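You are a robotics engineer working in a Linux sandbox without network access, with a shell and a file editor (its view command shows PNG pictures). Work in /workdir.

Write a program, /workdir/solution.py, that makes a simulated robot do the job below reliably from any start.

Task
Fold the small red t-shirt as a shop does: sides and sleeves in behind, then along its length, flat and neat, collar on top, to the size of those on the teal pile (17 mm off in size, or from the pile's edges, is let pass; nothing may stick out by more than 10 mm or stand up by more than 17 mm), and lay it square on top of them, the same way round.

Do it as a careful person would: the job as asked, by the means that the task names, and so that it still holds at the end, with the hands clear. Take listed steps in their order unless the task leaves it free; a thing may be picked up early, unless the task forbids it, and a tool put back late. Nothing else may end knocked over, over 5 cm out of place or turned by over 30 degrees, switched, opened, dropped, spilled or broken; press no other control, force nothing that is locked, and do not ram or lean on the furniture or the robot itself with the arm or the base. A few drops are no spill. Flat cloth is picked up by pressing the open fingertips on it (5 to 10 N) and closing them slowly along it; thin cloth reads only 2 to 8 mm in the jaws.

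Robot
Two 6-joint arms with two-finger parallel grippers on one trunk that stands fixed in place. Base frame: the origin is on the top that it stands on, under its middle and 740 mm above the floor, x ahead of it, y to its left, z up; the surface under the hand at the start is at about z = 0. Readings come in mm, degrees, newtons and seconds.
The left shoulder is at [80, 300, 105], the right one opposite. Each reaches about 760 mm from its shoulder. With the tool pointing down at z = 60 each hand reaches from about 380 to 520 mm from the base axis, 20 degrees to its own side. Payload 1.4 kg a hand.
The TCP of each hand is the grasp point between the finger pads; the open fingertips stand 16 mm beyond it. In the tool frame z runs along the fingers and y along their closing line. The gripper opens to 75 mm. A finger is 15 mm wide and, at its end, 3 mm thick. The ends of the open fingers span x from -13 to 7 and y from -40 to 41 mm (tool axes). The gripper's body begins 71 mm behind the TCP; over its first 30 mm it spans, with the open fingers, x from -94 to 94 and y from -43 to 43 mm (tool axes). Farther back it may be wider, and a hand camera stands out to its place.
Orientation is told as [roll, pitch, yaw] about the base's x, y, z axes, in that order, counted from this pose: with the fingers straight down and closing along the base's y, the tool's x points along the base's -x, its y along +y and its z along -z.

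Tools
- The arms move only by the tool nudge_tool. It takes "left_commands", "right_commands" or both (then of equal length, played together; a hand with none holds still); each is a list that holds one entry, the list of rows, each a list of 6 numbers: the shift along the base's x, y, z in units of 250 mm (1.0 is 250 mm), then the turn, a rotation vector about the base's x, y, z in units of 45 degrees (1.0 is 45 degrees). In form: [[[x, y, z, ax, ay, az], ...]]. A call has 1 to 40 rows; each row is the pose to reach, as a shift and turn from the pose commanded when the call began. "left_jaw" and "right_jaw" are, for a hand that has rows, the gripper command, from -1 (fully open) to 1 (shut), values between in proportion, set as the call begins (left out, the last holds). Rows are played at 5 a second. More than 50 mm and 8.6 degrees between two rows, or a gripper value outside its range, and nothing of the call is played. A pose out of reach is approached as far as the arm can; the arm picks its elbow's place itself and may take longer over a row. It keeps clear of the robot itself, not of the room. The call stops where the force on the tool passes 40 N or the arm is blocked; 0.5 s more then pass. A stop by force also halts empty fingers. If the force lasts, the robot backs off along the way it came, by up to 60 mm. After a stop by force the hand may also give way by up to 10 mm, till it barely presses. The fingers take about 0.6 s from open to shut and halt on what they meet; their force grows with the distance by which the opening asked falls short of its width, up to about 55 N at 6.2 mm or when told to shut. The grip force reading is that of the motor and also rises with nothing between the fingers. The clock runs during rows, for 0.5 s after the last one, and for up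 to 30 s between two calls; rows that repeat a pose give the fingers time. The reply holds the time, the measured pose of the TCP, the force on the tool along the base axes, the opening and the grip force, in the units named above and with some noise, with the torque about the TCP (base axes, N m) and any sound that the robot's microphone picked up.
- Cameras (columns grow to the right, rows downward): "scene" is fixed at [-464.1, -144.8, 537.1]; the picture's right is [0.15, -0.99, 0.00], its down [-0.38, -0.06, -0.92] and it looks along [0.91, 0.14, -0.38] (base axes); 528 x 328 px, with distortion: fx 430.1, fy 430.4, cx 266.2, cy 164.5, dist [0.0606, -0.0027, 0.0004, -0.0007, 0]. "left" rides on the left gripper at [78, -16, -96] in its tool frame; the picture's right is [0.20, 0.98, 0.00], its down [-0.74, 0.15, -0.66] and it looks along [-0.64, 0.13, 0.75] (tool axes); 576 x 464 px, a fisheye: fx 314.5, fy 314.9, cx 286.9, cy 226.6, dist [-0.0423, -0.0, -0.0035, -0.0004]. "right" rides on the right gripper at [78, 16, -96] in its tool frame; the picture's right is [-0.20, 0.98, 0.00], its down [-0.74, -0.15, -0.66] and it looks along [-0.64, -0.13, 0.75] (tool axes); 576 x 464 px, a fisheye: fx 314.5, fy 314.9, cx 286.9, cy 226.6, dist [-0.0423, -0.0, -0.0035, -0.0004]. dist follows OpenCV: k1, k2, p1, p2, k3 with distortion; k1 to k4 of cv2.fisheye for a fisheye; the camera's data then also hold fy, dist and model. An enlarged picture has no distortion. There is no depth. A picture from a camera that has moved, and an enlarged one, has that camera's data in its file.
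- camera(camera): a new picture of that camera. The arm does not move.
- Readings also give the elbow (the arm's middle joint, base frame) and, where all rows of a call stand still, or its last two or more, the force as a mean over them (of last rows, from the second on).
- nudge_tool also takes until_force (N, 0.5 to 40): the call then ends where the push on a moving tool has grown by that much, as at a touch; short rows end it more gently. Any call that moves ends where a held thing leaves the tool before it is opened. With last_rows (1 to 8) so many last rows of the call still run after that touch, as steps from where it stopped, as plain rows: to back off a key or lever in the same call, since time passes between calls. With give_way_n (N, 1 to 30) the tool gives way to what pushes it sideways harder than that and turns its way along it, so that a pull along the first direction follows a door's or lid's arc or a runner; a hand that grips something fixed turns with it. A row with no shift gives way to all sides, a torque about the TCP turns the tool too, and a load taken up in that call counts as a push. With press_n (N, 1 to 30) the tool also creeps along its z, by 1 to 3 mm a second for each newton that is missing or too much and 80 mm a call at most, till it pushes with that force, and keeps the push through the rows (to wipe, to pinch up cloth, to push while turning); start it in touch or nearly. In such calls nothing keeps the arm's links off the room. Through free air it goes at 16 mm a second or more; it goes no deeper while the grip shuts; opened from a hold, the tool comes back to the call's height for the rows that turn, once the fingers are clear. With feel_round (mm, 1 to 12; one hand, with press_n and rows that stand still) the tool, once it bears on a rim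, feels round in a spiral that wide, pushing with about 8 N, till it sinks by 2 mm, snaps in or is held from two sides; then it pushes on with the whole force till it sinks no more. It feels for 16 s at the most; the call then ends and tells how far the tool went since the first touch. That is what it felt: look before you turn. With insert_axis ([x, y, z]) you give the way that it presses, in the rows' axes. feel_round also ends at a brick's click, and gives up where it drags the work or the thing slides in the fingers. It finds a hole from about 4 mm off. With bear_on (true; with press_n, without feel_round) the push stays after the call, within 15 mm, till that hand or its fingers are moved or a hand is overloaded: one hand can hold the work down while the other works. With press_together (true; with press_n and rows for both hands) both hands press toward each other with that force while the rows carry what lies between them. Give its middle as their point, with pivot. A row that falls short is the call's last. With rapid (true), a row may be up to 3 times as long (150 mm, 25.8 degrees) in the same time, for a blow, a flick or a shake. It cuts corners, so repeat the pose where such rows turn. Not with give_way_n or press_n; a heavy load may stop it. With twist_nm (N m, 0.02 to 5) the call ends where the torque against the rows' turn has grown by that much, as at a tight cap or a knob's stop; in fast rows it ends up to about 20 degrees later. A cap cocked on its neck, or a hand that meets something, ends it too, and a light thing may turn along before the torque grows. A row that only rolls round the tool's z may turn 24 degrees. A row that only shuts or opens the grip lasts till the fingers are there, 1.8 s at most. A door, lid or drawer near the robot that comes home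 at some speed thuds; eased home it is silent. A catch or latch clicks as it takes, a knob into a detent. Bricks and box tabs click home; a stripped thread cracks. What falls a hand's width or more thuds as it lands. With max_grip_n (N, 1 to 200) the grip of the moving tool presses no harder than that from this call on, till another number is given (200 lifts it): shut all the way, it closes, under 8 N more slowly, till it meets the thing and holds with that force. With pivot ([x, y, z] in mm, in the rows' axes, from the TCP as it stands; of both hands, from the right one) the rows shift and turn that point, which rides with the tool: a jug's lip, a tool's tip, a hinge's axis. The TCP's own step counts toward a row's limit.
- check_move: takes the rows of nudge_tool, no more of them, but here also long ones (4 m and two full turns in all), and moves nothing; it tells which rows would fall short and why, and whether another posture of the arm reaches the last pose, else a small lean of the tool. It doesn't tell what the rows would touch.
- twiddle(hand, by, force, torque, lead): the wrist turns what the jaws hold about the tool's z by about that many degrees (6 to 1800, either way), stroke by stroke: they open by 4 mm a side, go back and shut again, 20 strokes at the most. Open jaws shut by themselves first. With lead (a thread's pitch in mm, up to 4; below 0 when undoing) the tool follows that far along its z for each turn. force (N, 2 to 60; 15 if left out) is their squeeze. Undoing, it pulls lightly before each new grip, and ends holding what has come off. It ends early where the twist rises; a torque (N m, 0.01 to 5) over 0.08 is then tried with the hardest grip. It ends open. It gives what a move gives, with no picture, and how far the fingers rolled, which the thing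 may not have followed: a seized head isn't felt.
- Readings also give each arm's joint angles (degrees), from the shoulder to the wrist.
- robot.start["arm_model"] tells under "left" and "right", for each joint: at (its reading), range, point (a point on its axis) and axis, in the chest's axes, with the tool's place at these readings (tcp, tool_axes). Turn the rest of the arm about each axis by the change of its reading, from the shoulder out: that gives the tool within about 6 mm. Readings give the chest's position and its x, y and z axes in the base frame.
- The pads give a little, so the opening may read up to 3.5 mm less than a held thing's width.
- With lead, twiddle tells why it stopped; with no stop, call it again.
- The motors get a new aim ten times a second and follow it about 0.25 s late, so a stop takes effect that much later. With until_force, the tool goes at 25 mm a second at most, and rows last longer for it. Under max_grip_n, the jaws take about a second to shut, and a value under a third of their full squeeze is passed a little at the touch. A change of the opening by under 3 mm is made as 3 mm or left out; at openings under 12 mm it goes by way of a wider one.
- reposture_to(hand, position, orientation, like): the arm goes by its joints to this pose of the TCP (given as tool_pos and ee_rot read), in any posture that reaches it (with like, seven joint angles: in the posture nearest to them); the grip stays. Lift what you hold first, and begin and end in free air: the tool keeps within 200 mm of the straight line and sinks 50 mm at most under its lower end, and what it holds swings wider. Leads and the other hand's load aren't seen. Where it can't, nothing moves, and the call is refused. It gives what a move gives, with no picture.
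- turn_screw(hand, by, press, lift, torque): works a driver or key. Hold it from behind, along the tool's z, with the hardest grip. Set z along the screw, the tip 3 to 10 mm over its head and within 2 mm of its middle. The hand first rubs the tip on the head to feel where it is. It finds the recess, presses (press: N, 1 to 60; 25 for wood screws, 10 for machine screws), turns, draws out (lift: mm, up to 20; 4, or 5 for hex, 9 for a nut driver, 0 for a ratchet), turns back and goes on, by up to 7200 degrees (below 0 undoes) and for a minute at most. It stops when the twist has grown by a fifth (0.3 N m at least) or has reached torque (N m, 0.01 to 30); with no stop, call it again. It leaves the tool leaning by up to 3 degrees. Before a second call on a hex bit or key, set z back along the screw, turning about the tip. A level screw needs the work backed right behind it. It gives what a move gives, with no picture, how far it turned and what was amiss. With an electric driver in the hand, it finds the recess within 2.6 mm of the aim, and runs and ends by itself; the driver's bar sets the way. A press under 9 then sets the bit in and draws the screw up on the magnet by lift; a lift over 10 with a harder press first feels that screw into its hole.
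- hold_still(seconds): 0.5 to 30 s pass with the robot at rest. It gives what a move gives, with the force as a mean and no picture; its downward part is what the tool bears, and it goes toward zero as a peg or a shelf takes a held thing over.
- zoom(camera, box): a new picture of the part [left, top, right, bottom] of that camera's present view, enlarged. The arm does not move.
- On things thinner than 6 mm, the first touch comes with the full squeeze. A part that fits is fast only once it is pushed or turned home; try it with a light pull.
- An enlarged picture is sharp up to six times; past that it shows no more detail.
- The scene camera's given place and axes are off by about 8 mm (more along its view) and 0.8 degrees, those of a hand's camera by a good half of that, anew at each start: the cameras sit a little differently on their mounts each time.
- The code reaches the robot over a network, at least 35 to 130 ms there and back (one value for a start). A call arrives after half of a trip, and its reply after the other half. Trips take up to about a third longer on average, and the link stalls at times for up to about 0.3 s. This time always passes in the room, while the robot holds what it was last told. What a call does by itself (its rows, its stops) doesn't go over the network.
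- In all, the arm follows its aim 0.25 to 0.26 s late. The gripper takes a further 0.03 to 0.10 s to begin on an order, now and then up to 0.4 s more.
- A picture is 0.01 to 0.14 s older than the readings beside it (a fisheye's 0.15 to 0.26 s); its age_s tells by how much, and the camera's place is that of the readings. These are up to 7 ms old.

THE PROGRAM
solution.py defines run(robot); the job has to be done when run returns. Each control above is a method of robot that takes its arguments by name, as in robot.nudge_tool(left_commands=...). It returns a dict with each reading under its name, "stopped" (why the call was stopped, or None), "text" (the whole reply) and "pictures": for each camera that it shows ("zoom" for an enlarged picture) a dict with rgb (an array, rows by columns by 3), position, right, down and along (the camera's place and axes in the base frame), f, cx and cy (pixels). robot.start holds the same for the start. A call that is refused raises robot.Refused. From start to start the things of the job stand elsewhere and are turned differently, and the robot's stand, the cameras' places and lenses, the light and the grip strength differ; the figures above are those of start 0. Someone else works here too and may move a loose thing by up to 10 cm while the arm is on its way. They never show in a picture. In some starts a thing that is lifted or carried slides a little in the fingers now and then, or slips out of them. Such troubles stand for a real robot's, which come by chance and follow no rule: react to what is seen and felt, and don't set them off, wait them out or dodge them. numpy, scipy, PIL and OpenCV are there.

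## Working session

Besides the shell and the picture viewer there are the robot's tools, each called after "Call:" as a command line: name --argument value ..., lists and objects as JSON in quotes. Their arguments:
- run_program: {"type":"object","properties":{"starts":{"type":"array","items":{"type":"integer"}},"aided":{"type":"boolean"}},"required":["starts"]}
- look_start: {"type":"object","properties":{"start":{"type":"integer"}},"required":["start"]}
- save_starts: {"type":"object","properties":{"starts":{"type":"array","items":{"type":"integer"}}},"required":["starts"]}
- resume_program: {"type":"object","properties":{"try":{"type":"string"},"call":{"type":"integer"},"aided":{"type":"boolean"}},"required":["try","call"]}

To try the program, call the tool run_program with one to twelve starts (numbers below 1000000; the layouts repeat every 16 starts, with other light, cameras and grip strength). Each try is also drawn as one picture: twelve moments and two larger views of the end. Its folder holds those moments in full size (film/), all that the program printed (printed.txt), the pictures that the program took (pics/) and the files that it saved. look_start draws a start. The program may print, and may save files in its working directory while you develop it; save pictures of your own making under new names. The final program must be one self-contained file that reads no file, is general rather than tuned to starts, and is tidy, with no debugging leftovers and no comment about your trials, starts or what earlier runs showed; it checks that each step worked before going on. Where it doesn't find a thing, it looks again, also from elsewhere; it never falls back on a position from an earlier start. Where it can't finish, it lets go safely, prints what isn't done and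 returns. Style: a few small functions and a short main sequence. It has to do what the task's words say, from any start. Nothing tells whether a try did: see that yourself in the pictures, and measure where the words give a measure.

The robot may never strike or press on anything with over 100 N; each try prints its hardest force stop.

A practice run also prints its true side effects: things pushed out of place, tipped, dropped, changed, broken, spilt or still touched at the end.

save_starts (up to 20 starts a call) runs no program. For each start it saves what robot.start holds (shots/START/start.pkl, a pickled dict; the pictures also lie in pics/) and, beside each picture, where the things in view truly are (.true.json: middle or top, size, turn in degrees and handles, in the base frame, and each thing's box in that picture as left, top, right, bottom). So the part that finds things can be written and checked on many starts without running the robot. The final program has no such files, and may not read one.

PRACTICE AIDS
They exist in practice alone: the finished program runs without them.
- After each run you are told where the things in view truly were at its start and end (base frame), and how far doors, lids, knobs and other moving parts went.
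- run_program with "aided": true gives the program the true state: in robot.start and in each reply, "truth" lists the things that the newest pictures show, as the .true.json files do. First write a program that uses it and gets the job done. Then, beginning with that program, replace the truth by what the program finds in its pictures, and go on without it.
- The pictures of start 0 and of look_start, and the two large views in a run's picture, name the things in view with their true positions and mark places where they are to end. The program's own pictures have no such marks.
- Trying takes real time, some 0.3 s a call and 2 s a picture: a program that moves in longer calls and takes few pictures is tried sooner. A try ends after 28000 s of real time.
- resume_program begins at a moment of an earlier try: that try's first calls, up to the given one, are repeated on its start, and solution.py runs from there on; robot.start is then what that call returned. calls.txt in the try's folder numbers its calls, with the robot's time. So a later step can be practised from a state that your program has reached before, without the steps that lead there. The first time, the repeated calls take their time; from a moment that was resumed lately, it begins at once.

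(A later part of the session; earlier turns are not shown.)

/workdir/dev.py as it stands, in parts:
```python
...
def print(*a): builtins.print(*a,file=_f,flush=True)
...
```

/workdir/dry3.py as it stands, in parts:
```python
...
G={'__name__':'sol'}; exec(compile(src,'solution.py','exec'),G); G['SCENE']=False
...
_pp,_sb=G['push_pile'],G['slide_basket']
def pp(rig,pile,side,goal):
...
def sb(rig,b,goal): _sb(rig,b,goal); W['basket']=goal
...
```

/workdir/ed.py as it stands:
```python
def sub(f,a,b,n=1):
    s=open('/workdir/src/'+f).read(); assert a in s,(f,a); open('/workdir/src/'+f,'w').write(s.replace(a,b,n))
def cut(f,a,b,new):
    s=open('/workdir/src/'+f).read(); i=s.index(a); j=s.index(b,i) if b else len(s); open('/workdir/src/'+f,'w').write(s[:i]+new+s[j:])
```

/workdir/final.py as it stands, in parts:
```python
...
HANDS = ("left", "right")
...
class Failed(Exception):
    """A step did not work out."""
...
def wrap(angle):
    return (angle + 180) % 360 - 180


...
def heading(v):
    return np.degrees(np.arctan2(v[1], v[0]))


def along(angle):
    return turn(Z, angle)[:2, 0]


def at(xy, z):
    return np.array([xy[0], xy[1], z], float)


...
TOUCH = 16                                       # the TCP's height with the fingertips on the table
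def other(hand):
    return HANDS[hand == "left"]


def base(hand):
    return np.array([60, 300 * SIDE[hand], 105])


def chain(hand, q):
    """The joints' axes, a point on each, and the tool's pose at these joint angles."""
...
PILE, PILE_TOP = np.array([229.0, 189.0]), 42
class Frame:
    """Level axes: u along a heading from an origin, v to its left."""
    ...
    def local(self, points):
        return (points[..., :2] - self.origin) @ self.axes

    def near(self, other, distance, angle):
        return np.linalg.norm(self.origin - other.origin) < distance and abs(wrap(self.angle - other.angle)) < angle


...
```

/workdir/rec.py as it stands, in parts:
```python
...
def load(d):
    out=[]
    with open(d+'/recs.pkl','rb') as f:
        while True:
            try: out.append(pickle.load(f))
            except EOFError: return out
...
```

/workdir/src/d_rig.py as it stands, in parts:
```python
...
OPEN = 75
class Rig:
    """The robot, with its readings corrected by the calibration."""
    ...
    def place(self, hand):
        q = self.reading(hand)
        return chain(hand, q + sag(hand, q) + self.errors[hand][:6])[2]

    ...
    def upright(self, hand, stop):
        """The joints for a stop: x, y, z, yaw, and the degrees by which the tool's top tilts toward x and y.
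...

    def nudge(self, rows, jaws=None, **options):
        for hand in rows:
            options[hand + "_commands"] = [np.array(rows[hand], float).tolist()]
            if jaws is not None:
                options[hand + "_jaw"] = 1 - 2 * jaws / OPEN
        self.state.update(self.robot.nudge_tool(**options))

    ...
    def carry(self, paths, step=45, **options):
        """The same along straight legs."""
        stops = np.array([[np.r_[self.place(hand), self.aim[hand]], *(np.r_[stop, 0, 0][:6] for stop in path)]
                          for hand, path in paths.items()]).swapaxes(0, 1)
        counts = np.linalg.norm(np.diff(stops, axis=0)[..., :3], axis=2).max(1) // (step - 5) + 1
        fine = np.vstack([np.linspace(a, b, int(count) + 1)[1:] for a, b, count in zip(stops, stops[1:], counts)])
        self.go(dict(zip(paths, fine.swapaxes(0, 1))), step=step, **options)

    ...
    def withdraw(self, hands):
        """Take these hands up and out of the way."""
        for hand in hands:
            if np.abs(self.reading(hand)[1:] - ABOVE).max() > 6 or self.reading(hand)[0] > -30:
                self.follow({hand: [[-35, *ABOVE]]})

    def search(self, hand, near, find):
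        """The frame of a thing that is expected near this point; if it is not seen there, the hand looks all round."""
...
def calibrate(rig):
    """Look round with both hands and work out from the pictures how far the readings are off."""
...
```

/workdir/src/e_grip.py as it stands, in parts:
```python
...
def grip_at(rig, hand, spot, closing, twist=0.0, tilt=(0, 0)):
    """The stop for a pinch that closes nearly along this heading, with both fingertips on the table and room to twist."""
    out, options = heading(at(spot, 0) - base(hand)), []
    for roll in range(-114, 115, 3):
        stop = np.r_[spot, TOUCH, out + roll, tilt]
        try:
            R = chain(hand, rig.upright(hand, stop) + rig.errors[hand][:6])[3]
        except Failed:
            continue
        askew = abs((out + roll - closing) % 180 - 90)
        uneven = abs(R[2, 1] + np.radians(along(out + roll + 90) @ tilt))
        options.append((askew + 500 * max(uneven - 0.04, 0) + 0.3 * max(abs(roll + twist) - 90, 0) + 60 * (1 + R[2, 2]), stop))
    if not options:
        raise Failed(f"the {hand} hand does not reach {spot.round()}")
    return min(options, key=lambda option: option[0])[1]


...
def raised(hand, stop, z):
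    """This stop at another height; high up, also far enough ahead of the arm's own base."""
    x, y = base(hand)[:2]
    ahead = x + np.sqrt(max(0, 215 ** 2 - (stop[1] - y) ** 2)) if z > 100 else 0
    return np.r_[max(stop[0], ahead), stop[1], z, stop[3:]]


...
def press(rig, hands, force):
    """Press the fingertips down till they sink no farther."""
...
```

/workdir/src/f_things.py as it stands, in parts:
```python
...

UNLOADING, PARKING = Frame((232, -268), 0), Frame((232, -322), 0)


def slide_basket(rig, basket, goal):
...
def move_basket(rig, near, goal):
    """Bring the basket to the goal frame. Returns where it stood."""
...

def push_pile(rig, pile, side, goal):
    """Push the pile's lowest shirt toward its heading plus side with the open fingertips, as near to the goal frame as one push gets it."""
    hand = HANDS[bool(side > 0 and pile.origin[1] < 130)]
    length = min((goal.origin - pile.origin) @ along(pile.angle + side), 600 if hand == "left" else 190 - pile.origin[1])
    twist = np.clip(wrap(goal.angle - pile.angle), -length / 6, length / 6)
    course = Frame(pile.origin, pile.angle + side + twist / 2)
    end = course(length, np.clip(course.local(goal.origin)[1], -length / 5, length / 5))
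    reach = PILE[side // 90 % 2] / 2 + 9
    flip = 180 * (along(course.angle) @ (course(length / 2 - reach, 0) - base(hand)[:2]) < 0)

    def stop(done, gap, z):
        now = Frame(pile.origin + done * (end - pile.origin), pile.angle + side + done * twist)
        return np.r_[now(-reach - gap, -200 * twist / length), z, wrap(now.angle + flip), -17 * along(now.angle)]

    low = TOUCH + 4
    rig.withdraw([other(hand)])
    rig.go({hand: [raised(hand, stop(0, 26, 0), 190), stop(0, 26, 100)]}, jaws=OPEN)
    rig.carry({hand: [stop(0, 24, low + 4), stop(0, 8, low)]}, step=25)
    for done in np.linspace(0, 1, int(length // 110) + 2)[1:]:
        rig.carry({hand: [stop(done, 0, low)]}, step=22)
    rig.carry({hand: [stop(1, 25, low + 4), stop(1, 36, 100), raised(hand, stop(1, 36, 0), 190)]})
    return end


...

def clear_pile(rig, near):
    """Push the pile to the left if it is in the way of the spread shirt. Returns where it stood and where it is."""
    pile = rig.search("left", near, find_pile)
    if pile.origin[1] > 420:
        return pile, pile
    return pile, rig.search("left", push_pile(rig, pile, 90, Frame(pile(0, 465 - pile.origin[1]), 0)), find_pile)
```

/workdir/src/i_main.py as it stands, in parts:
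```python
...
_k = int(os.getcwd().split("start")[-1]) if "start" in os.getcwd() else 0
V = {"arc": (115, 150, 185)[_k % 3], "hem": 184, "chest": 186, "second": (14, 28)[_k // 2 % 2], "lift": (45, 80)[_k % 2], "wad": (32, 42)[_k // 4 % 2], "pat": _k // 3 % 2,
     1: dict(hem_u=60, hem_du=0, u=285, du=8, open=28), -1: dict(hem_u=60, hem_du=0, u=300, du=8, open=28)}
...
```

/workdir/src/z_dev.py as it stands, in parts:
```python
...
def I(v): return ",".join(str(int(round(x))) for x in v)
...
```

```bash
cd /workdir; cat src/b_see.py; cat dry3.py; cat sm.py; cat ed.py; cat build.sh
```

```text
# ---------------------------------------------------------------- pictures

GRIPPER = np.array([(-97, -87), (-267, 73), (-227, 173), (-187, 240), (183, 240), (218, 153), (208, 78), (91, -55),
                    (63, -32), (43, 123), (-17, 123), (-37, 153), (-107, 148), (-82, 23), (-67, -72)]) / 314.5


class Photo:
    """A hand camera's picture; place() sets where the camera truly was."""

    def __init__(self, hand, q, picture):
        self.hand, self.q, self.sag, self.rgb = hand, q, sag(hand, q), picture["rgb"]
        self.focal = np.array([picture["f"], picture["fy"]])
        self.centre = np.array([picture["cx"], picture["cy"]])
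        self.lens = np.r_[picture["dist"][::-1], 1]
        p, R = chain(hand, q)[2:]
        self.mount = R.T @ (picture["position"] - p), R.T @ np.c_[picture["right"], picture["down"], picture["along"]]
        self.clear = np.zeros(self.rgb.shape[:2], np.uint8)
        cv2.circle(self.clear, self.centre.astype(int), int(0.98 * self.focal[0]), 1, -1)
        cv2.fillPoly(self.clear, [(GRIPPER * [SIDE[hand], 1] * self.focal + self.centre).astype(np.int32)], 0)

    def place(self, error):
        """error: six joint offsets, then the mount's shift and turn. Also sets how the camera moves with these."""
        axes, points, p, R = chain(self.hand, self.q + self.sag + error[:6])
        self.eye = p + R @ (self.mount[0] + error[6:9])
        self.axes = R @ self.mount[1] @ Rotation.from_rotvec(error[9:], degrees=True).as_matrix()
        self.slope = np.block([[np.radians(axes.T), 0 * R, np.radians(self.axes)],
                               [np.radians(np.cross(axes, self.eye - points).T), R, 0 * R]])
        return self

    def rays(self, pixels):
        xy = (pixels - self.centre) / self.focal
        angle = bent = np.linalg.norm(xy, axis=1) + 1e-9
        for _ in range(6):
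            angle = bent / np.polyval(self.lens, angle ** 2)
        return np.c_[xy * (np.sin(angle) / bent)[:, None], np.cos(angle)]

    def sample(self, points):
        """The colours at a grid of points, and which of them are in clear view."""
        local = (points - self.eye) @ self.axes
        off = np.hypot(local[..., 0], local[..., 1]) + 1e-9
        angle = np.minimum(np.arctan2(off, local[..., 2]), 1.3)
        scale = angle * np.polyval(self.lens, angle ** 2) / off
        pixels = (local[..., :2] * scale[..., None] * self.focal + self.centre).astype(np.float32)
        return (cv2.remap(self.rgb, pixels, None, cv2.INTER_LINEAR).astype(np.float32),
                cv2.remap(self.clear, pixels, None, cv2.INTER_NEAREST) > 0)


def grid(centre, size, z, step=2.0):
    """Points on a level plane; rows run along x and columns along y."""
    x, y = (np.arange(c - s / 2, c + s / 2, step) for c, s in zip(centre, size))
    return np.stack(np.meshgrid(x, y, [z], indexing="ij"), -1)[:, :, 0]


def tint(rgb):
    """Hue in degrees from red, and saturation."""
    r, g, b = np.moveaxis(cv2.GaussianBlur(rgb, (0, 0), 0.6), -1, 0)
    top = np.maximum(np.maximum(r, g), b)
    return np.degrees(np.arctan2(1.732 * (g - b), 2 * r - g - b)), 1 - np.minimum(np.minimum(r, g), b) / (top + 1e-3)


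def is_red(rgb):
    hue, saturation = tint(rgb)
    return (hue > -25) & (hue < np.where(rgb[..., 0] > 245, 20, 12)) & (saturation > 0.28)


def is_teal(rgb):
    hue, saturation = tint(rgb)
    return (np.abs(hue) > 120) & (saturation > 0.2) & (rgb[..., 1] > 0.8 * rgb[..., 2])


def vote(photos, points, test):
    """Where the pictures that see a point clearly agree that it passes the test, and where any of them sees it."""
    yes, seen = np.zeros(points.shape[:2]), np.zeros(points.shape[:2])
    for photo in photos:
        rgb, clear = photo.sample(points)
        weight = clear * (unit(photo.eye - points)[..., 2] ** 6)
        yes += weight * test(rgb)
        seen += weight
    return yes > 0.5 * seen, seen > 0.02


def patch(mask):
    """The largest patch of a mask with its holes filled."""
    mask = cv2.morphologyEx(mask.astype(np.uint8), cv2.MORPH_OPEN, np.ones((3, 3)))
    outlines = cv2.findContours(cv2.morphologyEx(mask, cv2.MORPH_CLOSE, np.ones((3, 3))), cv2.RETR_EXTERNAL, cv2.CHAIN_APPROX_NONE)[0]
    filled = np.zeros_like(mask)
    if outlines:
        cv2.drawContours(filled, [max(outlines, key=cv2.contourArea)], -1, 1, -1)
    return filled > 0


# ---------------------------------------------------------------- calibration

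ERROR_SPREAD = np.tile([1.2, 0.6, 0.8, 2.5, 1.7, 2.2, 3.5, 3.5, 3.5, 0.3, 0.3, 0.3], 2)


def match_features(photos):
    """Rows of (photo, other photo, ray, other ray) for points that both show."""
    sift, found, rows = cv2.SIFT_create(1000, contrastThreshold=0.012), [], []
    for photo in photos:
        points, marks = sift.detectAndCompute(cv2.cvtColor(photo.rgb, cv2.COLOR_RGB2GRAY), photo.clear)
        if len(points) > 20:
            found.append((photos.index(photo), photo.rays(cv2.KeyPoint_convert(points)), np.sqrt(marks / marks.sum(1, keepdims=True))))
    for n, (i, rays, marks) in enumerate(found):
        for j, other_rays, other_marks in found[:n]:
            likeness, each = marks @ other_marks.T, np.arange(len(rays))
            best = likeness.argmax(1)
            good, score = likeness.argmax(0)[best] == each, likeness[each, best]
            likeness[each, best] = 0
            skew = np.cross(rays @ photos[i].axes.T, other_rays[best] @ photos[j].axes.T) @ unit(photos[i].eye - photos[j].eye)
            good &= (1 - score < 0.6 * (1 - likeness.max(1))) & (np.abs(skew) < 0.17)
            if good.sum() >= 8:
                rows += [np.r_[i, j, a, b] for a, b in zip(rays[good], other_rays[best[good]])]
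    return rows


def match_grain(photos):
    """The same for patches of the table's grain that both arms see."""
    points, views, rows = grid((350, 50), (500, 700), 0), [], []
    for i, photo in enumerate(photos):
        rgb, clear = photo.sample(points)
        grain = cv2.GaussianBlur(np.log(rgb[..., 1] + rgb[..., 2] + 10), (0, 0), 1.5, sigmaY=0.6)
        grain -= cv2.GaussianBlur(grain, (0, 0), 4)
        clear &= (np.abs(grain) < 0.06) & (unit(photo.eye - points)[..., 2] > 0.7)
        views.append((i, photo, grain * clear, cv2.blur(clear.astype(np.float32), (40, 40)) > 0.98))
    for i, left, grain, clear in (v for v in views if v[1].hand == "left"):
        for j, right, other_grain, other_clear in (v for v in views if v[1].hand == "right"):
            for r, c in 34 + 20 * np.argwhere((clear & other_clear)[34:-34:20, 34:-34:20]):
                fit = cv2.matchTemplate(other_grain[r - 34:r + 34, c - 20:c + 20], grain[r - 20:r + 20, c - 20:c + 20], cv2.TM_CCOEFF_NORMED)[:, 0]
                k = fit.argmax()
                if fit[k] > 0.6 and 0 < k < 28:
                    shift = 2 * (k - 14) + (fit[k - 1] - fit[k + 1]) / (fit[k - 1] - 2 * fit[k] + fit[k + 1])
                    rows.append(np.r_[i, j, unit(points[r, c] - left.eye) @ left.axes, unit(points[r, c] + shift * X - right.eye) @ right.axes])
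    return rows


def fit_errors(photos, rows):
    """Joint offsets and camera mounts that make matched rays meet and keep the fingertips' height as it is read."""
    rows, errors = np.array(rows), np.zeros(24)
    i, j = rows[:, :2].T.astype(int)
    part = {"left": slice(0, 12), "right": slice(12, 24)}
    for tolerance in (20, 10, 5, 3, 2, 2, 2, 2, 1, 1):
        slopes = np.zeros((len(photos), 6, 24))
        for photo, slope in zip(photos, slopes):
            slope[:, part[photo.hand]] = photo.place(errors[part[photo.hand]]).slope
        eyes, axes = np.array([p.eye for p in photos]), np.array([p.axes for p in photos])
        a, b = np.einsum("nij,nj->ni", axes[i], rows[:, 2:5]), np.einsum("nij,nj->ni", axes[j], rows[:, 5:])
        apart = np.linalg.norm(eyes[i] - eyes[j], axis=1, keepdims=True)
        line, normal = (eyes[i] - eyes[j]) / apart, np.cross(a, b)
        skew, by_a, by_b = (normal * line).sum(1), np.cross(b, line), np.cross(line, a)
        by_eye = (normal - skew[:, None] * line) / apart
        to_pixels = 314 / np.sqrt((by_a ** 2 + by_b ** 2).sum(1) + 1e-4)
        J = to_pixels[:, None] * (np.einsum("nk,nkp->np", np.c_[np.cross(a, by_a), by_eye], slopes[i])
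                                  + np.einsum("nk,nkp->np", np.c_[np.cross(b, by_b), -by_eye], slopes[j]))
        miss = skew * to_pixels
        weight = 1 / (1 + (miss / tolerance) ** 2) / max(2, tolerance) ** 2
        H, g = J.T @ (J * weight[:, None]) + np.diag(ERROR_SPREAD ** -2), J.T @ (weight * miss) + errors / ERROR_SPREAD ** 2
        for hand in HANDS:
            for x, y, sunk in ((250, 170, 0), (420, 150, -2)):
                q = inverse(hand, np.array([x, y * SIDE[hand], 0]), DOWN)
                joint_axes, points, p, _ = chain(hand, q + sag(hand, q) + errors[part[hand]][:6])
                row = np.zeros(24)
                row[part[hand]][:6] = np.radians(np.cross(joint_axes, p - points)[:, 2])
                H, g = H + np.outer(row, row) / 2, g + row * (p[2] - sunk) / 2
        errors = errors - np.linalg.solve(H, g)
    for photo in photos:
        photo.place(errors[part[photo.hand]])
    return {hand: errors[part[hand]] for hand in HANDS}, np.median(np.abs(miss))
"""kinematic dry run with recorded pictures: checks reach, row limits and sim time"""
import sys,os,pickle,numpy as np
os.makedirs('/tmp/dry%s_start0'%sys.argv[2],exist_ok=True); src=open('/workdir/solution.py').read(); os.chdir('/tmp/dry%s_start0'%sys.argv[2])
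if os.path.exists('recs.pkl'): os.remove('recs.pkl')
G={'__name__':'sol'}; exec(compile(src,'solution.py','exec'),G); G['SCENE']=False
sys.path.insert(0,'/workdir'); import base0
L=pickle.load(open('/workdir/runs/012_start0/log.pkl','rb'))
class Robot:
    Refused=RuntimeError
    def __init__(s):
        s.start=pickle.load(open('/workdir/shots/0/start.pkl','rb')); s.q={h:np.delete(s.start[h+'_joint angles'],2) for h in G['HANDS']}; s.w={h:75 for h in s.q}; s.t=0
    def nudge_tool(s,**k):
        P={}
        for h in s.q:
            if h+'_jaw' in k: s.w[h]=max(4,(1-k[h+'_jaw'])*37.5)
            if h+'_commands' in k:
                rows=np.array(k[h+'_commands'][0]); p0,R0=base0.fk(h,s.q[h]); pp,RR=p0,R0; P[h]=[]
                for r in rows:
                    p=p0+r[:3]*250; R=G['Rotation'].from_rotvec(r[3:]*45,degrees=True).as_matrix()@R0
                    if np.linalg.norm(p-pp)>(150 if k.get('rapid') else 50) or np.degrees(G['Rotation'].from_matrix(R@RR.T).magnitude())>(25.8 if k.get('rapid') else 8.6): G['note']('  !!row too long')
                    if base0.margin(h,p,R)<0: G['note']('  !!limit',h,p.round())
                    pp,RR=p,R; P[h].append(base0.ik(h,p,R))
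                    if p[2]<10: G['note']('  !!low',h,p.round())
                s.q[h]=base0.ik(h,pp,RR) if not(abs(p0[0]-560)<25 and p0[2]>380 and len(rows)<3 and abs(p0[1])>(140 if len(SH)==10 else 235)) else s.q[h]
        n=len(next(iter(P.values())))
        def sp(h,q):
            _,J,p,R=G['chain'](h,q); return np.array([J[2],J[3],J[4],J[4]+R@[0,0,36],p,(J[1]+J[2])/2,(J[2]+J[3])/2])
        rr=np.array([85,64,70,70,38,50,47])
        d=min((np.linalg.norm(sp('left',P['left'][i] if 'left' in P else s.q['left'])[:,None]-sp('right',P['right'][i] if 'right' in P else s.q['right']),axis=2)-rr-rr[:,None]).min() for i in range(n))
        if d<38: G['note']('  !!gap',round(d),G['_where'](),*[G['I'](base0.fk(h,s.q[h])[0]) for h in s.q])
        for h in P:
            for q in P[h]:
                _,J,p,R=G['chain'](h,q); B=p+np.array([[a,b,c] for a in np.linspace(-94,94,9) for b in(-43,0,43) for c in(-71,-101)])@R.T
                if np.hypot(B[:,0],B[:,1]).min()<38: G['note']('  !!pole',h,round(np.hypot(B[:,0],B[:,1]).min()),G['_where']()); break
        s.t+=n*.2+.6; r=dict(time=s.t,stopped=None,text='time')
        for h in s.q:
            p,R=base0.fk(h,s.q[h]); r.update({h+'_tool_pos':list(p),h+'_ee_rot':list(base0.rpy(R)),h+'_force':[0,0,0],h+'_width':s.w[h],h+'_grip_force':50*(s.w[h]<5),h+'_joint angles':list(np.insert(s.q[h],2,0))})
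        return r
    def camera(s,camera):
        e=min((e for e in L[:22] if e['cam']==camera),key=lambda e:np.abs(np.delete(e[camera+'_joint angles'],2)-s.q[camera]).sum())
        p=dict(e['pic']); p0,R0=base0.fk(camera,np.delete(e[camera+'_joint angles'],2)); p1,R1=base0.fk(camera,s.q[camera]); D=R1@R0.T
        p['position']=p1+D@(p['position']-p0)
        for k in ('right','down','along'): p[k]=D@p[k]
        return dict(pictures={camera:p})
def cal(rig):
    [rig.follow({h:[q] for h in G['HANDS']}) for q in G['SURVEY']]; rig.errors=pickle.load(open(f'/workdir/v/E{sys.argv[1]}.pkl','rb'))
G['calibrate']=cal


S0=G['Shirt']; F=G['Frame']
def poly(P,pr=False):
    T=G['TABLE']; s=S0.__new__(S0); m=np.zeros(T.shape[:2],np.uint8); P=(np.array(P,float)-T[0,0,:2])/2
    G['cv2'].fillPoly(m,[P[:,::-1].astype(np.int32)],1); s.mask=m>0; s.points=T[s.mask][:,:2]; s.shows_print=pr; return s
O=G['OUTLINE']+[138,0]
f=lambda lo,hi,dx=0:np.c_[O[:,0]+dx,np.clip(O[:,1],lo,hi)]
def g(l,r,dx=0):
    P=O.copy(); P[0,1]=l; P[-1,1]=r; return P+[dx,0]
R=lambda a,b,w:poly([(a,w),(b,w),(b,-w),(a,-w)])
SH=[poly([(400,250),(380,0),(420,-230),(470,0)]),poly([(125,170),(125,-150),(390,-70),(430,10)]),poly([(120,180),(120,-160),(200,-160),(480,-160),(480,160),(200,160)]),poly(O)]
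SH+=[poly(O),poly(O),poly(g(88,-160)),poly(f(-300,88)),poly(f(-300,88)),poly(f(-88,88)),poly(f(-88,88,-66))]
if os.environ.get('WAY'): G['V']['way']=os.environ['WAY']
SH+=[R(72,296,92)]*2
if os.environ.get('PILE'): SH=SH[-2:]
def ov(rig,z=4):
    rig.follow({h:[[3,*G['ABOVE']]] for h in G['HANDS']},jaws=75); return SH.pop(0)
G['overview']=ov
G['Rig'].photo=lambda s,h:None
_p=np.load('/workdir/v/piles.npy')[int(sys.argv[2])%16]; W=dict(pile=F(_p[:2],_p[2]),basket=F(*[((279,-267),9),((387,-124),-31),((317,-182),35),((339,-111),-23)][int(sys.argv[2])%4]))
G['find_pile']=lambda ph,*a:W['pile']; G['find_basket']=lambda ph:W['basket']
_pp,_sb=G['push_pile'],G['slide_basket']
def pp(rig,pile,side,goal):
    up=rig.upright; leans=[]
    def spy(h,st):
        q=up(h,st)
        if st[2]<40: z=-G['chain'](h,q+rig.errors[h][:6])[3][:,2]; a=G['along'](pile.angle+side); leans.append((np.degrees(-z[:2]@a),np.degrees(z[:2]@[-a[1],a[0]])))
        return q
    rig.upright=spy; e=_pp(rig,pile,side,goal); del rig.upright
    d=(goal.origin-pile.origin)@G['along'](pile.angle+side)/6; W['pile']=F(e,pile.angle+np.clip(goal.angle-pile.angle,-d,d)); leans=np.array(leans)
    G['note']('  !!push',side,G['I']([*pile.origin,pile.angle]),'->',G['I']([*e,W['pile'].angle]),'back',G['I']([leans[:,0].min(),leans[:,0].max()]),'side',round(abs(leans[:,1]).max())); return e
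def sb(rig,b,goal): _sb(rig,b,goal); W['basket']=goal
G['push_pile'],G['slide_basket']=pp,sb
def fakeshirt(ph,z=4):
    if z==20: s=poly([(150,-330),(320,-330),(320,-200),(150,-200)]); s.flap=lambda:(np.array([250.,-335]),-85); return s
    return poly([W['pile'](a*110,b*92) for a,b in((1,1),(1,-1),(-1,-1),(-1,1))])
G['Shirt']=fakeshirt
G['lumps']=lambda ph,floor,lim:[W['pile'](a*98,b*78) if floor else np.array([184+a*98,b*78]) for a,b in((1,1),(1,-1),(-1,-1),(-1,0),(-1,1))]
if os.environ.get('PILE'):
    for k in ('spread','fold_sides','fold_onto','take_out','move_basket','fold_across','draw_onto'): G[k]=lambda *a:(F((0,0),0))
G['START']=int(sys.argv[2])
G['run'](Robot()); print(''.join(l for l in open('log.txt') if os.environ.get('ALL') or '!!' in l or 'EXC' in l),end='')
"""sm.py RUN [regex]: one line a start"""
import sys,glob,re
pat=sys.argv[2] if len(sys.argv)>2 else 'FIT|TAUT|FAILED|MISSED'
for d in sorted(glob.glob(f'runs/{sys.argv[1]}*'),key=lambda d:int(d.split('start')[1])):
    out=[]; n=0; t=''
    for l in open(d+'/log.txt'):
        if l[0]=='#': n=l.split()[0]; t=l.split()[3].split('/')[1]
        if re.match(r'\s*(%s)'%pat,l):
            l=l.strip().replace('FIT ',f'{n} ').replace('TAUT ','T').replace(' False','').replace(' None','').replace('drawn out','out').replace('by ','')
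            l=re.sub(r' (\d{2,3})\d{3}$',r' a\1',l); out.append(l[:int(sys.argv[3]) if len(sys.argv)>3 else 75])
    print(d.split('start')[1],f'[{int(t)//60}m]','; '.join(out))
def sub(f,a,b,n=1):
    s=open('/workdir/src/'+f).read(); assert a in s,(f,a); open('/workdir/src/'+f,'w').write(s.replace(a,b,n))
def cut(f,a,b,new):
    s=open('/workdir/src/'+f).read(); i=s.index(a); j=s.index(b,i) if b else len(s); open('/workdir/src/'+f,'w').write(s[:i]+new+s[j:])
#!/bin/sh
cd /workdir; cat src/[a-y]_*.py > final.py; cat final.py src/z_dev.py > solution.py
```

```bash
cd /workdir; python3 -c "
import numpy as np; print(np.load('v/piles.npy').round().astype(int).tolist())"; for s in 51 53 55; do echo == $s; grep -n -A40 'GOAL' runs/032_start$s/log.txt | grep -E 'push_pile|PILE|EXC|GOAL' | cut -c1-170 | sed 's/real [0-9\/]* //; s/stack\/move_pile\///'; done
```

```text
[[255, 566, 31], [290, 379, -29], [254, 532, 17], [376, 454, -12], [213, 532, -24], [317, 529, -3], [366, 617, 15], [229, 484, -17], [214, 612, 18], [293, 492, -26], [366, 503, -5], [282, 559, 6], [245, 495, -27], [342, 481, -6], [344, 495, -25], [363, 583, -12]]
== 51
329:   GOAL 425,6,0
337-   PILE 372,454 -11 186,217
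338-#338 t=577 push_pile n=24 | l 221,449,102 2,-18,-14 F0,1,2 w75.0 g0 
339-#339 t=578 push_pile n=5 | l 234,447,20 2,-18,-14 F-4,0,1 w75.0 g0 
340-#340 t=580 push_pile n=3 | l 269,436,19 2,-16,-9 F-4,-1,4 w75.0 g0 
341-#341 t=581 push_pile n=6 | l 247,434,187 1,-20,-10 F-2,-2,-4 w75.0 g0 
348-   PILE 398,447 -12 183,230
349-#348 t=595 push_pile n=13 | l 414,580,104 -15,-2,73 F5,4,3 w75.0 g0 
350-#349 t=597 push_pile n=6 | l 412,566,20 -8,7,73 F5,6,4 w75.0 g0 
351-#350 t=599 push_pile n=8 | l 410,497,17 -2,16,78 F-3,-3,-1 w75.0 g0 stopped in row 7 (left hand): the force on the tool passed its limit a
353-EXC Failed('stopped in row 7 (left hand): the force on the tool passed its limit at 40 N (the readings are from after the stop); the commanded pose is now the measure
== 53
397:   GOAL 427,20,3
405-   PILE 310,534 -2 187,221
406-#404 t=678 push_pile n=24 | l 163,534,101 2,-18,-3 F0,4,1 w74.8 g0 
407-#405 t=679 push_pile n=5 | l 176,531,23 2,-17,-3 F-1,0,2 w74.8 g0 
408-#406 t=681 push_pile n=5 | l 237,526,21 2,-16,0 F-5,0,4 w74.8 g0 
409-#407 t=683 push_pile n=6 | l 229,527,184 1,-21,-1 F-1,-3,-4 w74.8 g0 
416-   PILE 368,538 1 233,182
417-#414 t=696 push_pile n=13 | l 366,667,102 -17,-3,89 F-6,-9,-3 w74.8 g0 
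418-#415 t=698 push_pile n=5 | l 364,649,20 -9,6,89 F-7,-9,0 w74.8 g0 
419-#416 t=700 push_pile n=7 | l 380,595,17 -4,11,89 F-5,-7,-2 w74.8 g0 stopped in row 6 (left hand): the force on the tool passed its limit a
421-EXC Failed('stopped in row 6 (left hand): the force on the tool passed its limit at 40 N (the readings are from after the stop); the commanded pose is now the measure
== 55
343:   GOAL 427,0,0
351-   PILE 220,487 -18 184,215
352-#354 t=576 push_pile n=27 | l 75,509,102 4,-19,-19 F0,1,1 w75.0 g0 
353-#355 t=578 push_pile n=5 | l 82,510,23 3,-18,-18 F-4,4,4 w75.0 g0 
354-#356 t=580 push_pile n=6 | l 151,491,22 3,-14,-11 F-10,3,8 w74.9 g0 
355-#357 t=582 push_pile n=7 | l 183,470,22 4,-3,-2 F-22,8,23 w74.1 g0 
356-EXC Failed('the left arm stopped short of [272. 465.  22.]') ['run:1167', 'run:1114', 'stack:1084', 'move_pile:784', 'push_pile:757', 'carry:555', 'go:546', 'follow:5
```

```bash
cd /workdir; ls runs | tr '\n' ' ' | cut -c1-2500; ls runs/032_start55 runs/032_start55/film; cat shots/0/pics/*scene.true.json | head -80
```

```text
002_start1 003_start0 004_start0 005_start11 006_start11 007_start10 007_start11 007_start13 008_start13 009_start13 010_start13 011_start0 011_start10 011_start11 011_start13 011_start15 011_start2 011_start4 011_start6 011_start8 012_start0 012_start1 012_start10 012_start12 012_start13 012_start15 012_start2 012_start3 012_start5 012_start6 012_start7 012_start8 013_start0 013_start1 013_start10 013_start11 013_start2 013_start3 013_start4 013_start5 013_start6 013_start7 013_start8 013_start9 014_start0 014_start1 014_start12 014_start13 014_start14 014_start2 014_start3 014_start4 014_start5 014_start6 014_start7 014_start8 015_start0 015_start1 015_start12 015_start15 015_start4 015_start6 015_start7 015_start8 016_start0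 016_start1 016_start6 016_start8 017_start16 017_start17 017_start18 017_start19 017_start20 017_start21 017_start22 017_start23 017_start24 017_start25 017_start26 017_start27 018_start10 018_start5 019_start18 020_start18 021_start18 022_start18 023_start18 024_start18 025_start18 026_start18 027_start32 027_start33 027_start34 027_start35 027_start36 027_start37 027_start38 027_start39 027_start40 027_start41 027_start42 027_start43 028_start35 029_start35 030_start35 031_start35 032_start44 032_start45 032_start46 032_start47 032_start48 032_start49 032_start50 032_start51 032_start52 032_start53 032_start54 032_start55 
runs/032_start55:
calls.txt
film
film.png
log.txt
pics
printed.txt
recs.pkl
solution.py

runs/032_start55/film:
00_0s.png
01_44s.png
02_86s.png
03_130s.png
04_178s.png
05_247s.png
06_284s.png
07_321s.png
08_444s.png
09_482s.png
10_512s.png
11_582s.png
{"time_s": 0.0, "things": [{"name": "small red t-shirt", "centre": [280.0, -151.0, 43.0], "corners": [[189.0, -126.0, 51.0], [305.0, -254.0, 27.0], [376.0, -178.0, 11.0], [294.0, -60.0, 26.0]], "top_z": 129.0, "own_corners": [[295.0, -118.0, 8.0], [293.0, -178.0, 7.0], [319.0, -238.0, 7.0], [232.0, -107.0, 7.0]], "lies_open": 0.17, "neck": [279.0, -184.0, 59.0], "box": [287, 220, 384, 285]}, {"name": "shallow washing basket", "centre": [285.0, -160.0, 28.0], "size": [235.0, 215.0, 55.0], "yaw": 98.0, "tilt": 0, "foot_top_z": [0.0, 55.0], "box": [277, 223, 408, 309]}, {"name": "folded teal t-shirt", "centre": [255.0, 566.0, 31.0], "size": [189.0, 229.0, 21.0], "yaw": 121.0, "tilt": 0, "foot_top_z": [21.0, 42.0], "box": [-3, 211, 45, 267]}, {"name": "folded teal t-shirt", "centre": [253.0, 577.0, 10.0], "size": [189.0, 229.0, 21.0], "yaw": 118.0, "tilt": 0, "foot_top_z": [-2.0, 22.0], "box": [-3, 261, 30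, 274]}]}
```

```bash
cd /workdir; cat > /tmp/pl.py <<'E'
import pickle,sys,numpy as np,cv2
ims=[]
for s in (51,53,55):
    R=[]
    with open(f'runs/032_start{s}/recs.pkl','rb') as f:
        try:
            while 1: R.append(pickle.load(f))
        except EOFError: pass
    last=None
    P=[r for r in R if 'pic' in r and 'stack' in r['where']]
    for r in P:
        T=[(t['centre'],t['yaw']) for t in r['truth'] or [] if 'teal' in t['name']]
        if T and T!=last: print(s,r['n'],T); last=T
    for r in P[-2:-1]:
        ims.append(cv2.imdecode(r['pic']['rgb'],1)[...,::-1])
cv2.imwrite('v/a.png',np.hstack([cv2.resize(i,None,fx=.8,fy=.8) for i in ims]))
E
python3 /tmp/pl.py; grep -n teal runs/032_start55/printed.txt | head
```

```text
51 337 [([376.0, 454.0, 31.0], 78.0), ([379.0, 466.0, 10.0], 76.0)]
51 347 [([410.0, 452.0, 31.0], 81.0), ([397.0, 462.0, 10.0], 77.0)]
53 401 [([317.0, 529.0, 31.0], 87.0)]
53 403 [([317.0, 529.0, 31.0], 87.0), ([319.0, 540.0, 10.0], 85.0)]
53 413 [([382.0, 537.0, 31.0], 93.0), ([365.0, 541.0, 10.0], 90.0)]
55 351 [([229.0, 484.0, 31.0], 73.0), ([234.0, 491.0, 10.0], 70.0)]
```

View /workdir/runs/032_start53/film.png

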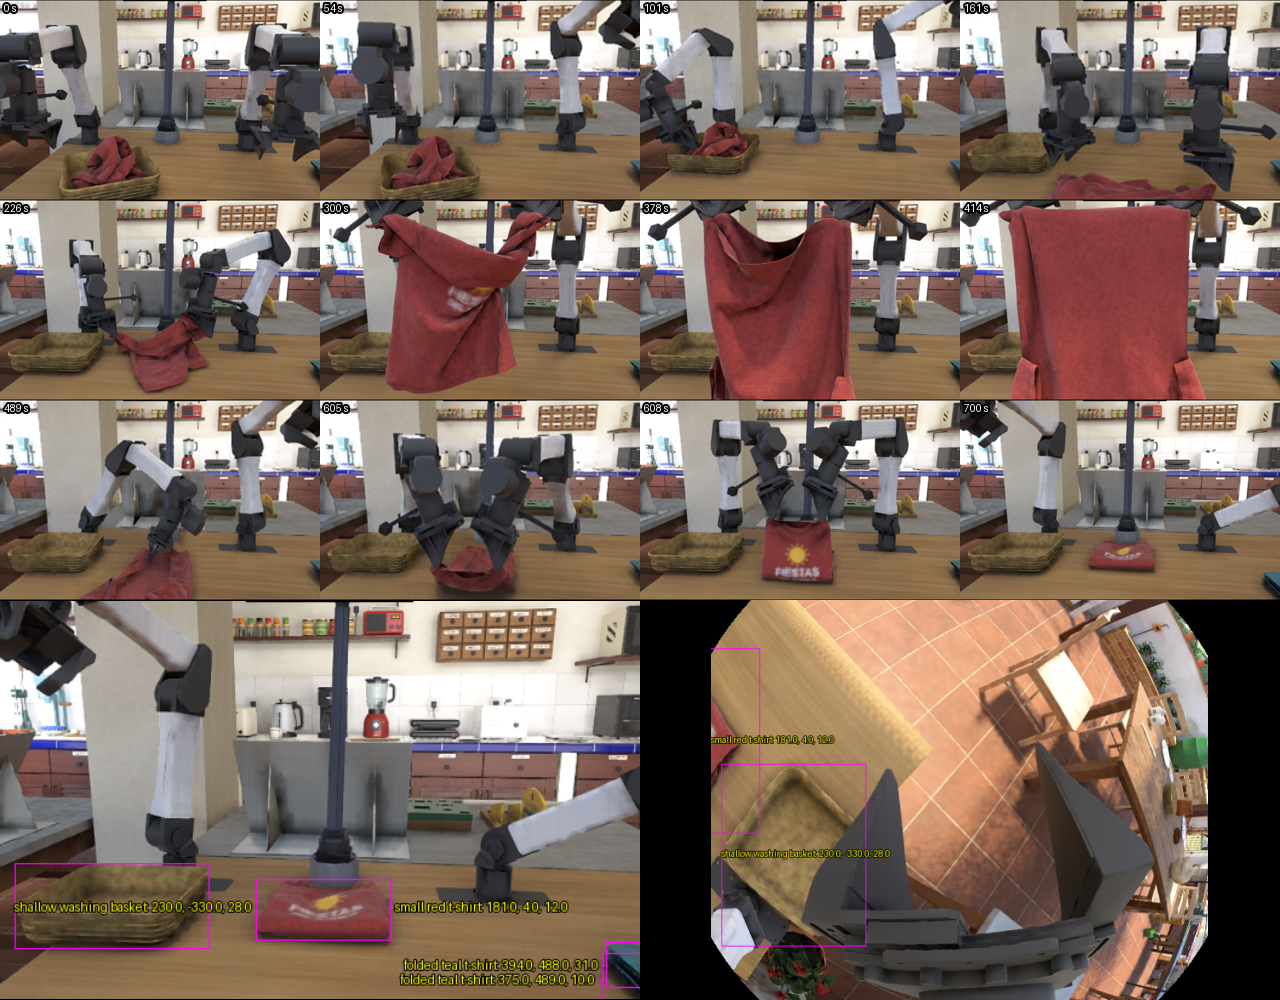

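```bash
cd /workdir; cp -r src old/src032
cat > /tmp/e1.py <<'E'
from ed import *
cut('f_things.py','def push_pile','def clear_pile','''def pushing(rig, hand, place, yaw):
    """The stop for a push along this frame: the fingertips level, just above the table, and as far ahead of the hand as the reach allows."""
    stops = [np.r_[place.origin, TOUCH + V["low"], yaw, -tilt * along(place.angle)] for tilt in (17, 12, 24, 7, 31, 2, -3, -8)]
    return min(stops, key=lambda stop: max(abs(rig.axes(hand, stop)[2, 1]), 0.04))


def push_pile(rig, pile, side, goal):
    """Push the pile's lowest shirt toward its heading plus side, along an arc, as near to the goal frame as one push gets it."""
    hand = HANDS[bool(side > 0 and pile.origin[1] < 130)]
    way, start = goal.origin - pile.origin, pile.angle + side
    twist = np.clip(wrap(goal.angle - pile.angle), *np.linalg.norm(way) / BEND * np.array([-1, 1]))
    slip = np.clip(wrap(heading(way) - start - twist / 2), -SLIP, SLIP)
    length = way @ along(start + slip + twist / 2)
    course = [Frame(pile.origin + done * length * along(start + slip + done * twist / 2), start + done * twist)
              for done in np.linspace(0, 1, int(length // 18) + 2)]
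    course = [now for now in course if hand == "left" or now.origin[1] < 200]
    places = [Frame(now(-PILE[side // 90 % 2] / 2 - 9, -V["lever"] * np.clip(twist / length, -0.2, 0.2)), now.angle) for now in course]
    outs = np.array([heading(at(place.origin, 0) - base(hand)) for place in places])
    rolls = max((wrap(np.array([place.angle for place in places]) + flip - outs) for flip in (0, 180)),
                key=lambda rolls: np.cumprod(np.abs(rolls) < 110).sum() - np.abs(rolls).max() / 999)
    stops = [pushing(rig, hand, *stop) for stop in zip(places, (outs + rolls)[np.cumprod(np.abs(rolls) < 110) > 0])]
    behind = pushing(rig, hand, Frame(places[0](-32, 0), start), stops[0][3])
    note("   PUSH", side, I([*pile.origin, pile.angle]), "to", I([*course[len(stops) - 1].origin, course[len(stops) - 1].angle - side]), "slip", round(slip), "tilts", I([-s[4:] @ along(p.angle) for s, p in zip(stops, places)][::4]))
    rig.withdraw([other(hand)])
    rig.go({hand: [raised(hand, behind, 190), raised(hand, behind, 100)]}, jaws=OPEN)
    rig.carry({hand: [raised(hand, behind, behind[2] + 6)]}, step=25)
    try:
        for first in range(0, len(stops), 5):
            rig.go({hand: stops[first:first + 5]})
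    except Failed:
        note("   FAILED push")
    back = np.r_[rig.place(hand) + at(-42 * along(course[len(stops) - 1].angle), 6), rig.aim[hand]]
    rig.carry({hand: [back]}, step=25)
    rig.carry({hand: [raised(hand, back, 100), raised(hand, back, 190)]})
    return course[len(stops) - 1].origin


def next_push(pile, goal, distance):
    """The side and the aim of the next push. Long ways along y take an S-bend, in a lane that is clear of the left arm's base."""
    (x, y), way, (ahead, left) = pile.origin, goal.origin - pile.origin, pile.local(goal.origin)
    if way[1] < -200 and y > 400 and x + (y - 380) * np.tan(np.radians(pile.angle)) < 290:
        return 0, Frame(pile(max(350 - x, 50), 0), 10)
    if abs(left) < distance < abs(ahead):
        return (90, Frame((goal.origin[0], 200), 0)) if y < 150 else (180 * int(ahead < 0), goal)
    side, length, mean = int(90 * np.sign(left)), np.linalg.norm(way), (pile.angle + goal.angle) / 2
    if length < 250:
        return side, goal
    askew = wrap(heading(way) - side - mean)
    slip = np.clip(askew, -SLIP, SLIP)
    middle = goal.angle + np.clip(mean + 2 * (askew - slip) - goal.angle, -length / 2 / BEND, length / 2 / BEND)
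    return side, Frame(pile.origin + length / 2 * along(side + slip + (pile.angle + middle) / 2), middle)


def move_pile(rig, find, near, goal, distance, angle):
    """Push the pile to the goal frame. Returns where it is."""
    pile = rig.search("left", near, find)
    for _ in range(9):
        side, stage = next_push(pile, goal, 0.7 * distance)
        if pile.near(goal, distance, angle) or (stage.origin - pile.origin) @ along(pile.angle + side) < 8:
            break
        pile = rig.search("left", push_pile(rig, pile, side, stage), find)
    if not pile.near(goal, 1.5 * distance, 1.5 * angle):
        raise Failed("the pile would not move")
    return pile


def return_pile(rig, find, pile, home):
    """Push the pile back to where it stood, as nearly as the left arm's base leaves room for the hand."""
    goal = Frame(home.origin + [np.clip(250 - home.origin[0], 0, 15), 0], home.angle + np.clip((10 - home.angle) / 3, -10, 12))
    return move_pile(rig, find, pile.origin, goal, 17, 8)


''')
sub('f_things.py','''UNLOADING, PARKING = Frame((232, -268), 0), Frame((232, -322), 0)
''','''UNLOADING, PARKING = Frame((232, -268), 0), Frame((232, -322), 0)
BEND, SLIP = 5, 11    # a pushed pile turns by a degree in so many mm, and follows the fingers up to so many degrees off square
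''')
sub('d_rig.py','''    def nudge(self''','''    def axes(self, hand, stop):
        """The tool's axes at this stop."""
        return chain(hand, self.upright(hand, stop) + self.errors[hand][:6])[3]

    def nudge(self''')
sub('e_grip.py','R = chain(hand, rig.upright(hand, stop) + rig.errors[hand][:6])[3]','R = rig.axes(hand, stop)')
sub('i_main.py','V = {"arc"','V = {"low": (9, 6, 12)[_k % 3], "lever": (250, 330)[_k // 3 % 2], "arc"')
E
PYTHONPATH=. python3 /tmp/e1.py
cat > src/y_exp.py <<'E'


def run(robot):
    rig = Rig(robot)
    calibrate(rig)
    basket_home = move_basket(rig, (330, -170), PARKING)
    pile_home, pile = clear_pile(rig, (290, 500))
    note("   GOAL home", I([*pile_home.origin, pile_home.angle]))
    try:
        pile = move_pile(rig, find_pile, pile.origin, Frame((453, 0), 0), 17, 6)
    except Failed as e:
        note("   FAILED", e); pile = Frame((453, 0), 0)
    note("   GOAL there")
    pile = return_pile(rig, find_pile, pile, pile_home)
    note("   GOAL back")
    if _k % 2:
        stop = np.r_[pile.origin, PILE_TOP + 30, heading(at(pile.origin, 0) - base("left"))]
        rig.go({"left": [raised("left", stop, 190), raised("left", stop, 110)]}, jaws=OPEN)
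        rig.carry({"left": [stop]})
        press(rig, ["left"], 6)
        rig.nudge({"left": [[0.04 * k, -0.02 * k, 0, 0, 0, 0] for k in range(1, 7)]}, press_n=6)
        rig.carry({"left": [np.r_[rig.place("left")[:2], 190, stop[3]]]})
        rig.search("left", pile.origin, find_pile)
E
./build.sh
python3 - <<'E'
s=open('/workdir/dry3.py').read()
i=s.index('def pp('); j=s.index('def sb(')
s=s[:i]+'''def pp(rig,pile,side,goal):
    go=rig.go; leans=[]; nt=G['note']; got=[]
    def spy(paths,**k):
        for h,P in paths.items():
            if len(k)==0:
                for st in P: R=rig.axes(h,st); leans.append(np.degrees(abs(R[2,1])))
        return go(paths,**k)
    def note(*a):
        if a[0].strip()=='PUSH': got.append(a)
        else: nt(*a)
    rig.go=spy; G['note']=note; e=_pp(rig,pile,side,goal); del rig.go; G['note']=nt
    W['pile']=F(e,float(got[0][4].split(',')[2])); nt('  !!',*got[0][1:],'side',round(max(leans))); return e
'''+s[j:]
open('/workdir/dry3.py','w').write(s)
E
for l in 0 1 2 3 4 5 6 7 8 9 10 11 12 13 14 15; do (echo "L$l"; PILE=1 python3 dry3.py 8 $l | grep -v 'low\|pole' | uniq | cut -c1-150) > /tmp/d$l.txt & [ $((l%2)) = 1 ] && wait; done; cat /tmp/d{0,1,4,6,7,8,12,15}.txt
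```

```text
L0
  !! -90 255,566,31 to 391,299,16 slip 4 tilts 17,17,17,17,17 side 1
  !! -90 391,299,16 to 432,152,8 slip 4 tilts 17,17,17 side 1
  !! -90 432,152,8 to 453,0,0 slip 4 tilts 17,17,17 side 1
  !! 90 453,0,0 to 415,190,8 slip 7 tilts 17,17,17 side 1
  !! 90 415,190,8 to 349,383,16 slip 7 tilts 7,17,17,17 side 1
  !! 90 349,383,16 to 255,566,24 slip 7 tilts 17,17,17,17 side 1
L1
  !! 90 290,379,-29 to 332,454,-12 slip -9 tilts 17,17 side 1
  !! -90 332,454,-12 to 380,224,14 slip 11 tilts 17,17,17,17 side 1
  !! -90 380,224,14 to 453,0,0 slip 11 tilts 17,17,17,17 side 1
  !! 90 453,0,0 to 372,190,24 slip 11 tilts 17,17,31,31 side 7
  !! 90 372,190,24 to 321,387,-17 slip 11 tilts 17,17,17,17 side 2
  !! -90 321,387,-17 to 311,368,-17 slip -11 tilts 17 side 0
  !! 180 311,368,-17 to 290,379,-17 slip -11 tilts 17 side 1
L4
  !! 0 213,532,-24 to 227,529,-21 slip 11 tilts 17 side 1
L6
  !! -90 366,617,15 to 430,312,8 slip 1 tilts -8,2,12,17,17 side 3
  !! -90 430,312,8 to 447,157,4 slip 0 tilts 17,17,17 side 1
  !! -90 447,157,4 to 453,0,0 slip 0 tilts 17,17,17 side 1
  !! 90 453,0,0 to 442,190,4 slip 1 tilts 17,17,24 side 1
  !! 90 442,190,4 to 413,405,9 slip 1 tilts 7,17,17,17 side 1
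  !! 90 413,405,9 to 366,617,13 slip 1 tilts 17,17,17,17 side 1
L7
  !! 0 229,484,-17 to 345,451,7 slip -11 tilts 17,17 side 1
  !! -90 345,451,7 to 406,227,4 slip 10 tilts 17,17,17,17 side 1
  !! -90 406,227,4 to 453,0,0 slip 10 tilts 17,17,17,17 side 1
  !! 90 453,0,0 to 372,195,23 slip 11 tilts 17,17,31,31 side 6
  !! 90 372,195,23 to 289,329,18 slip 11 tilts 12,17,17 side 0
  !! 90 289,329,18 to 249,448,-2 slip 11 tilts 17,17 side 0
  !! 90 249,448,-2 to 245,484,-8 slip 11 tilts 17 side 1
L8
EXC Failed('the left hand does not reach [355. 277.  25.]')
  !! 0 214,612,18 to 343,654,10 slip 4 tilts 17,17,17 side 1
  !! -90 343,654,10 to 412,330,5 slip 5 tilts -8,-8,7,17,17 side 7
  !! -90 412,330,5 to 436,165,2 slip 5 tilts 17,17,17 side 1
  !! -90 436,165,2 to 453,0,0 slip 5 tilts 17,17,17 side 1
  !! 90 453,0,0 to 402,199,7 slip 11 tilts 17,17,17,24 side 1
  !! 90 402,199,7 to 323,409,12 slip 11 tilts 12,17,17,17 side 1
EXC Failed('the left hand does not reach [355. 277.  25.]') ['run:1209', 'run:1152', 'return_pile:812', 'move_pile:803', 'pp:81', 'push_pile:764', 'pu
L12
EXC Failed('the pile would not move')
EXC Failed('the pile would not move') ['run:1209', 'run:1152', 'return_pile:812', 'move_pile:805']
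L15
  !! -90 363,583,-12 to 393,290,2 slip 11 tilts -8,7,17,17,17 side 2
  !! -90 393,290,2 to 424,145,1 slip 11 tilts 17,17,17 side 1
  !! -90 424,145,1 to 453,0,0 slip 11 tilts 17,17,17 side 1
  !! 90 453,0,0 to 419,188,-1 slip 11 tilts 17,17,17 side 1
  !! 90 419,188,-1 to 388,385,-3 slip 11 tilts 17,17,17,17 side 1
  !! 90 388,385,-3 to 363,583,-5 slip 11 tilts 17,17,17,17 side 1
```

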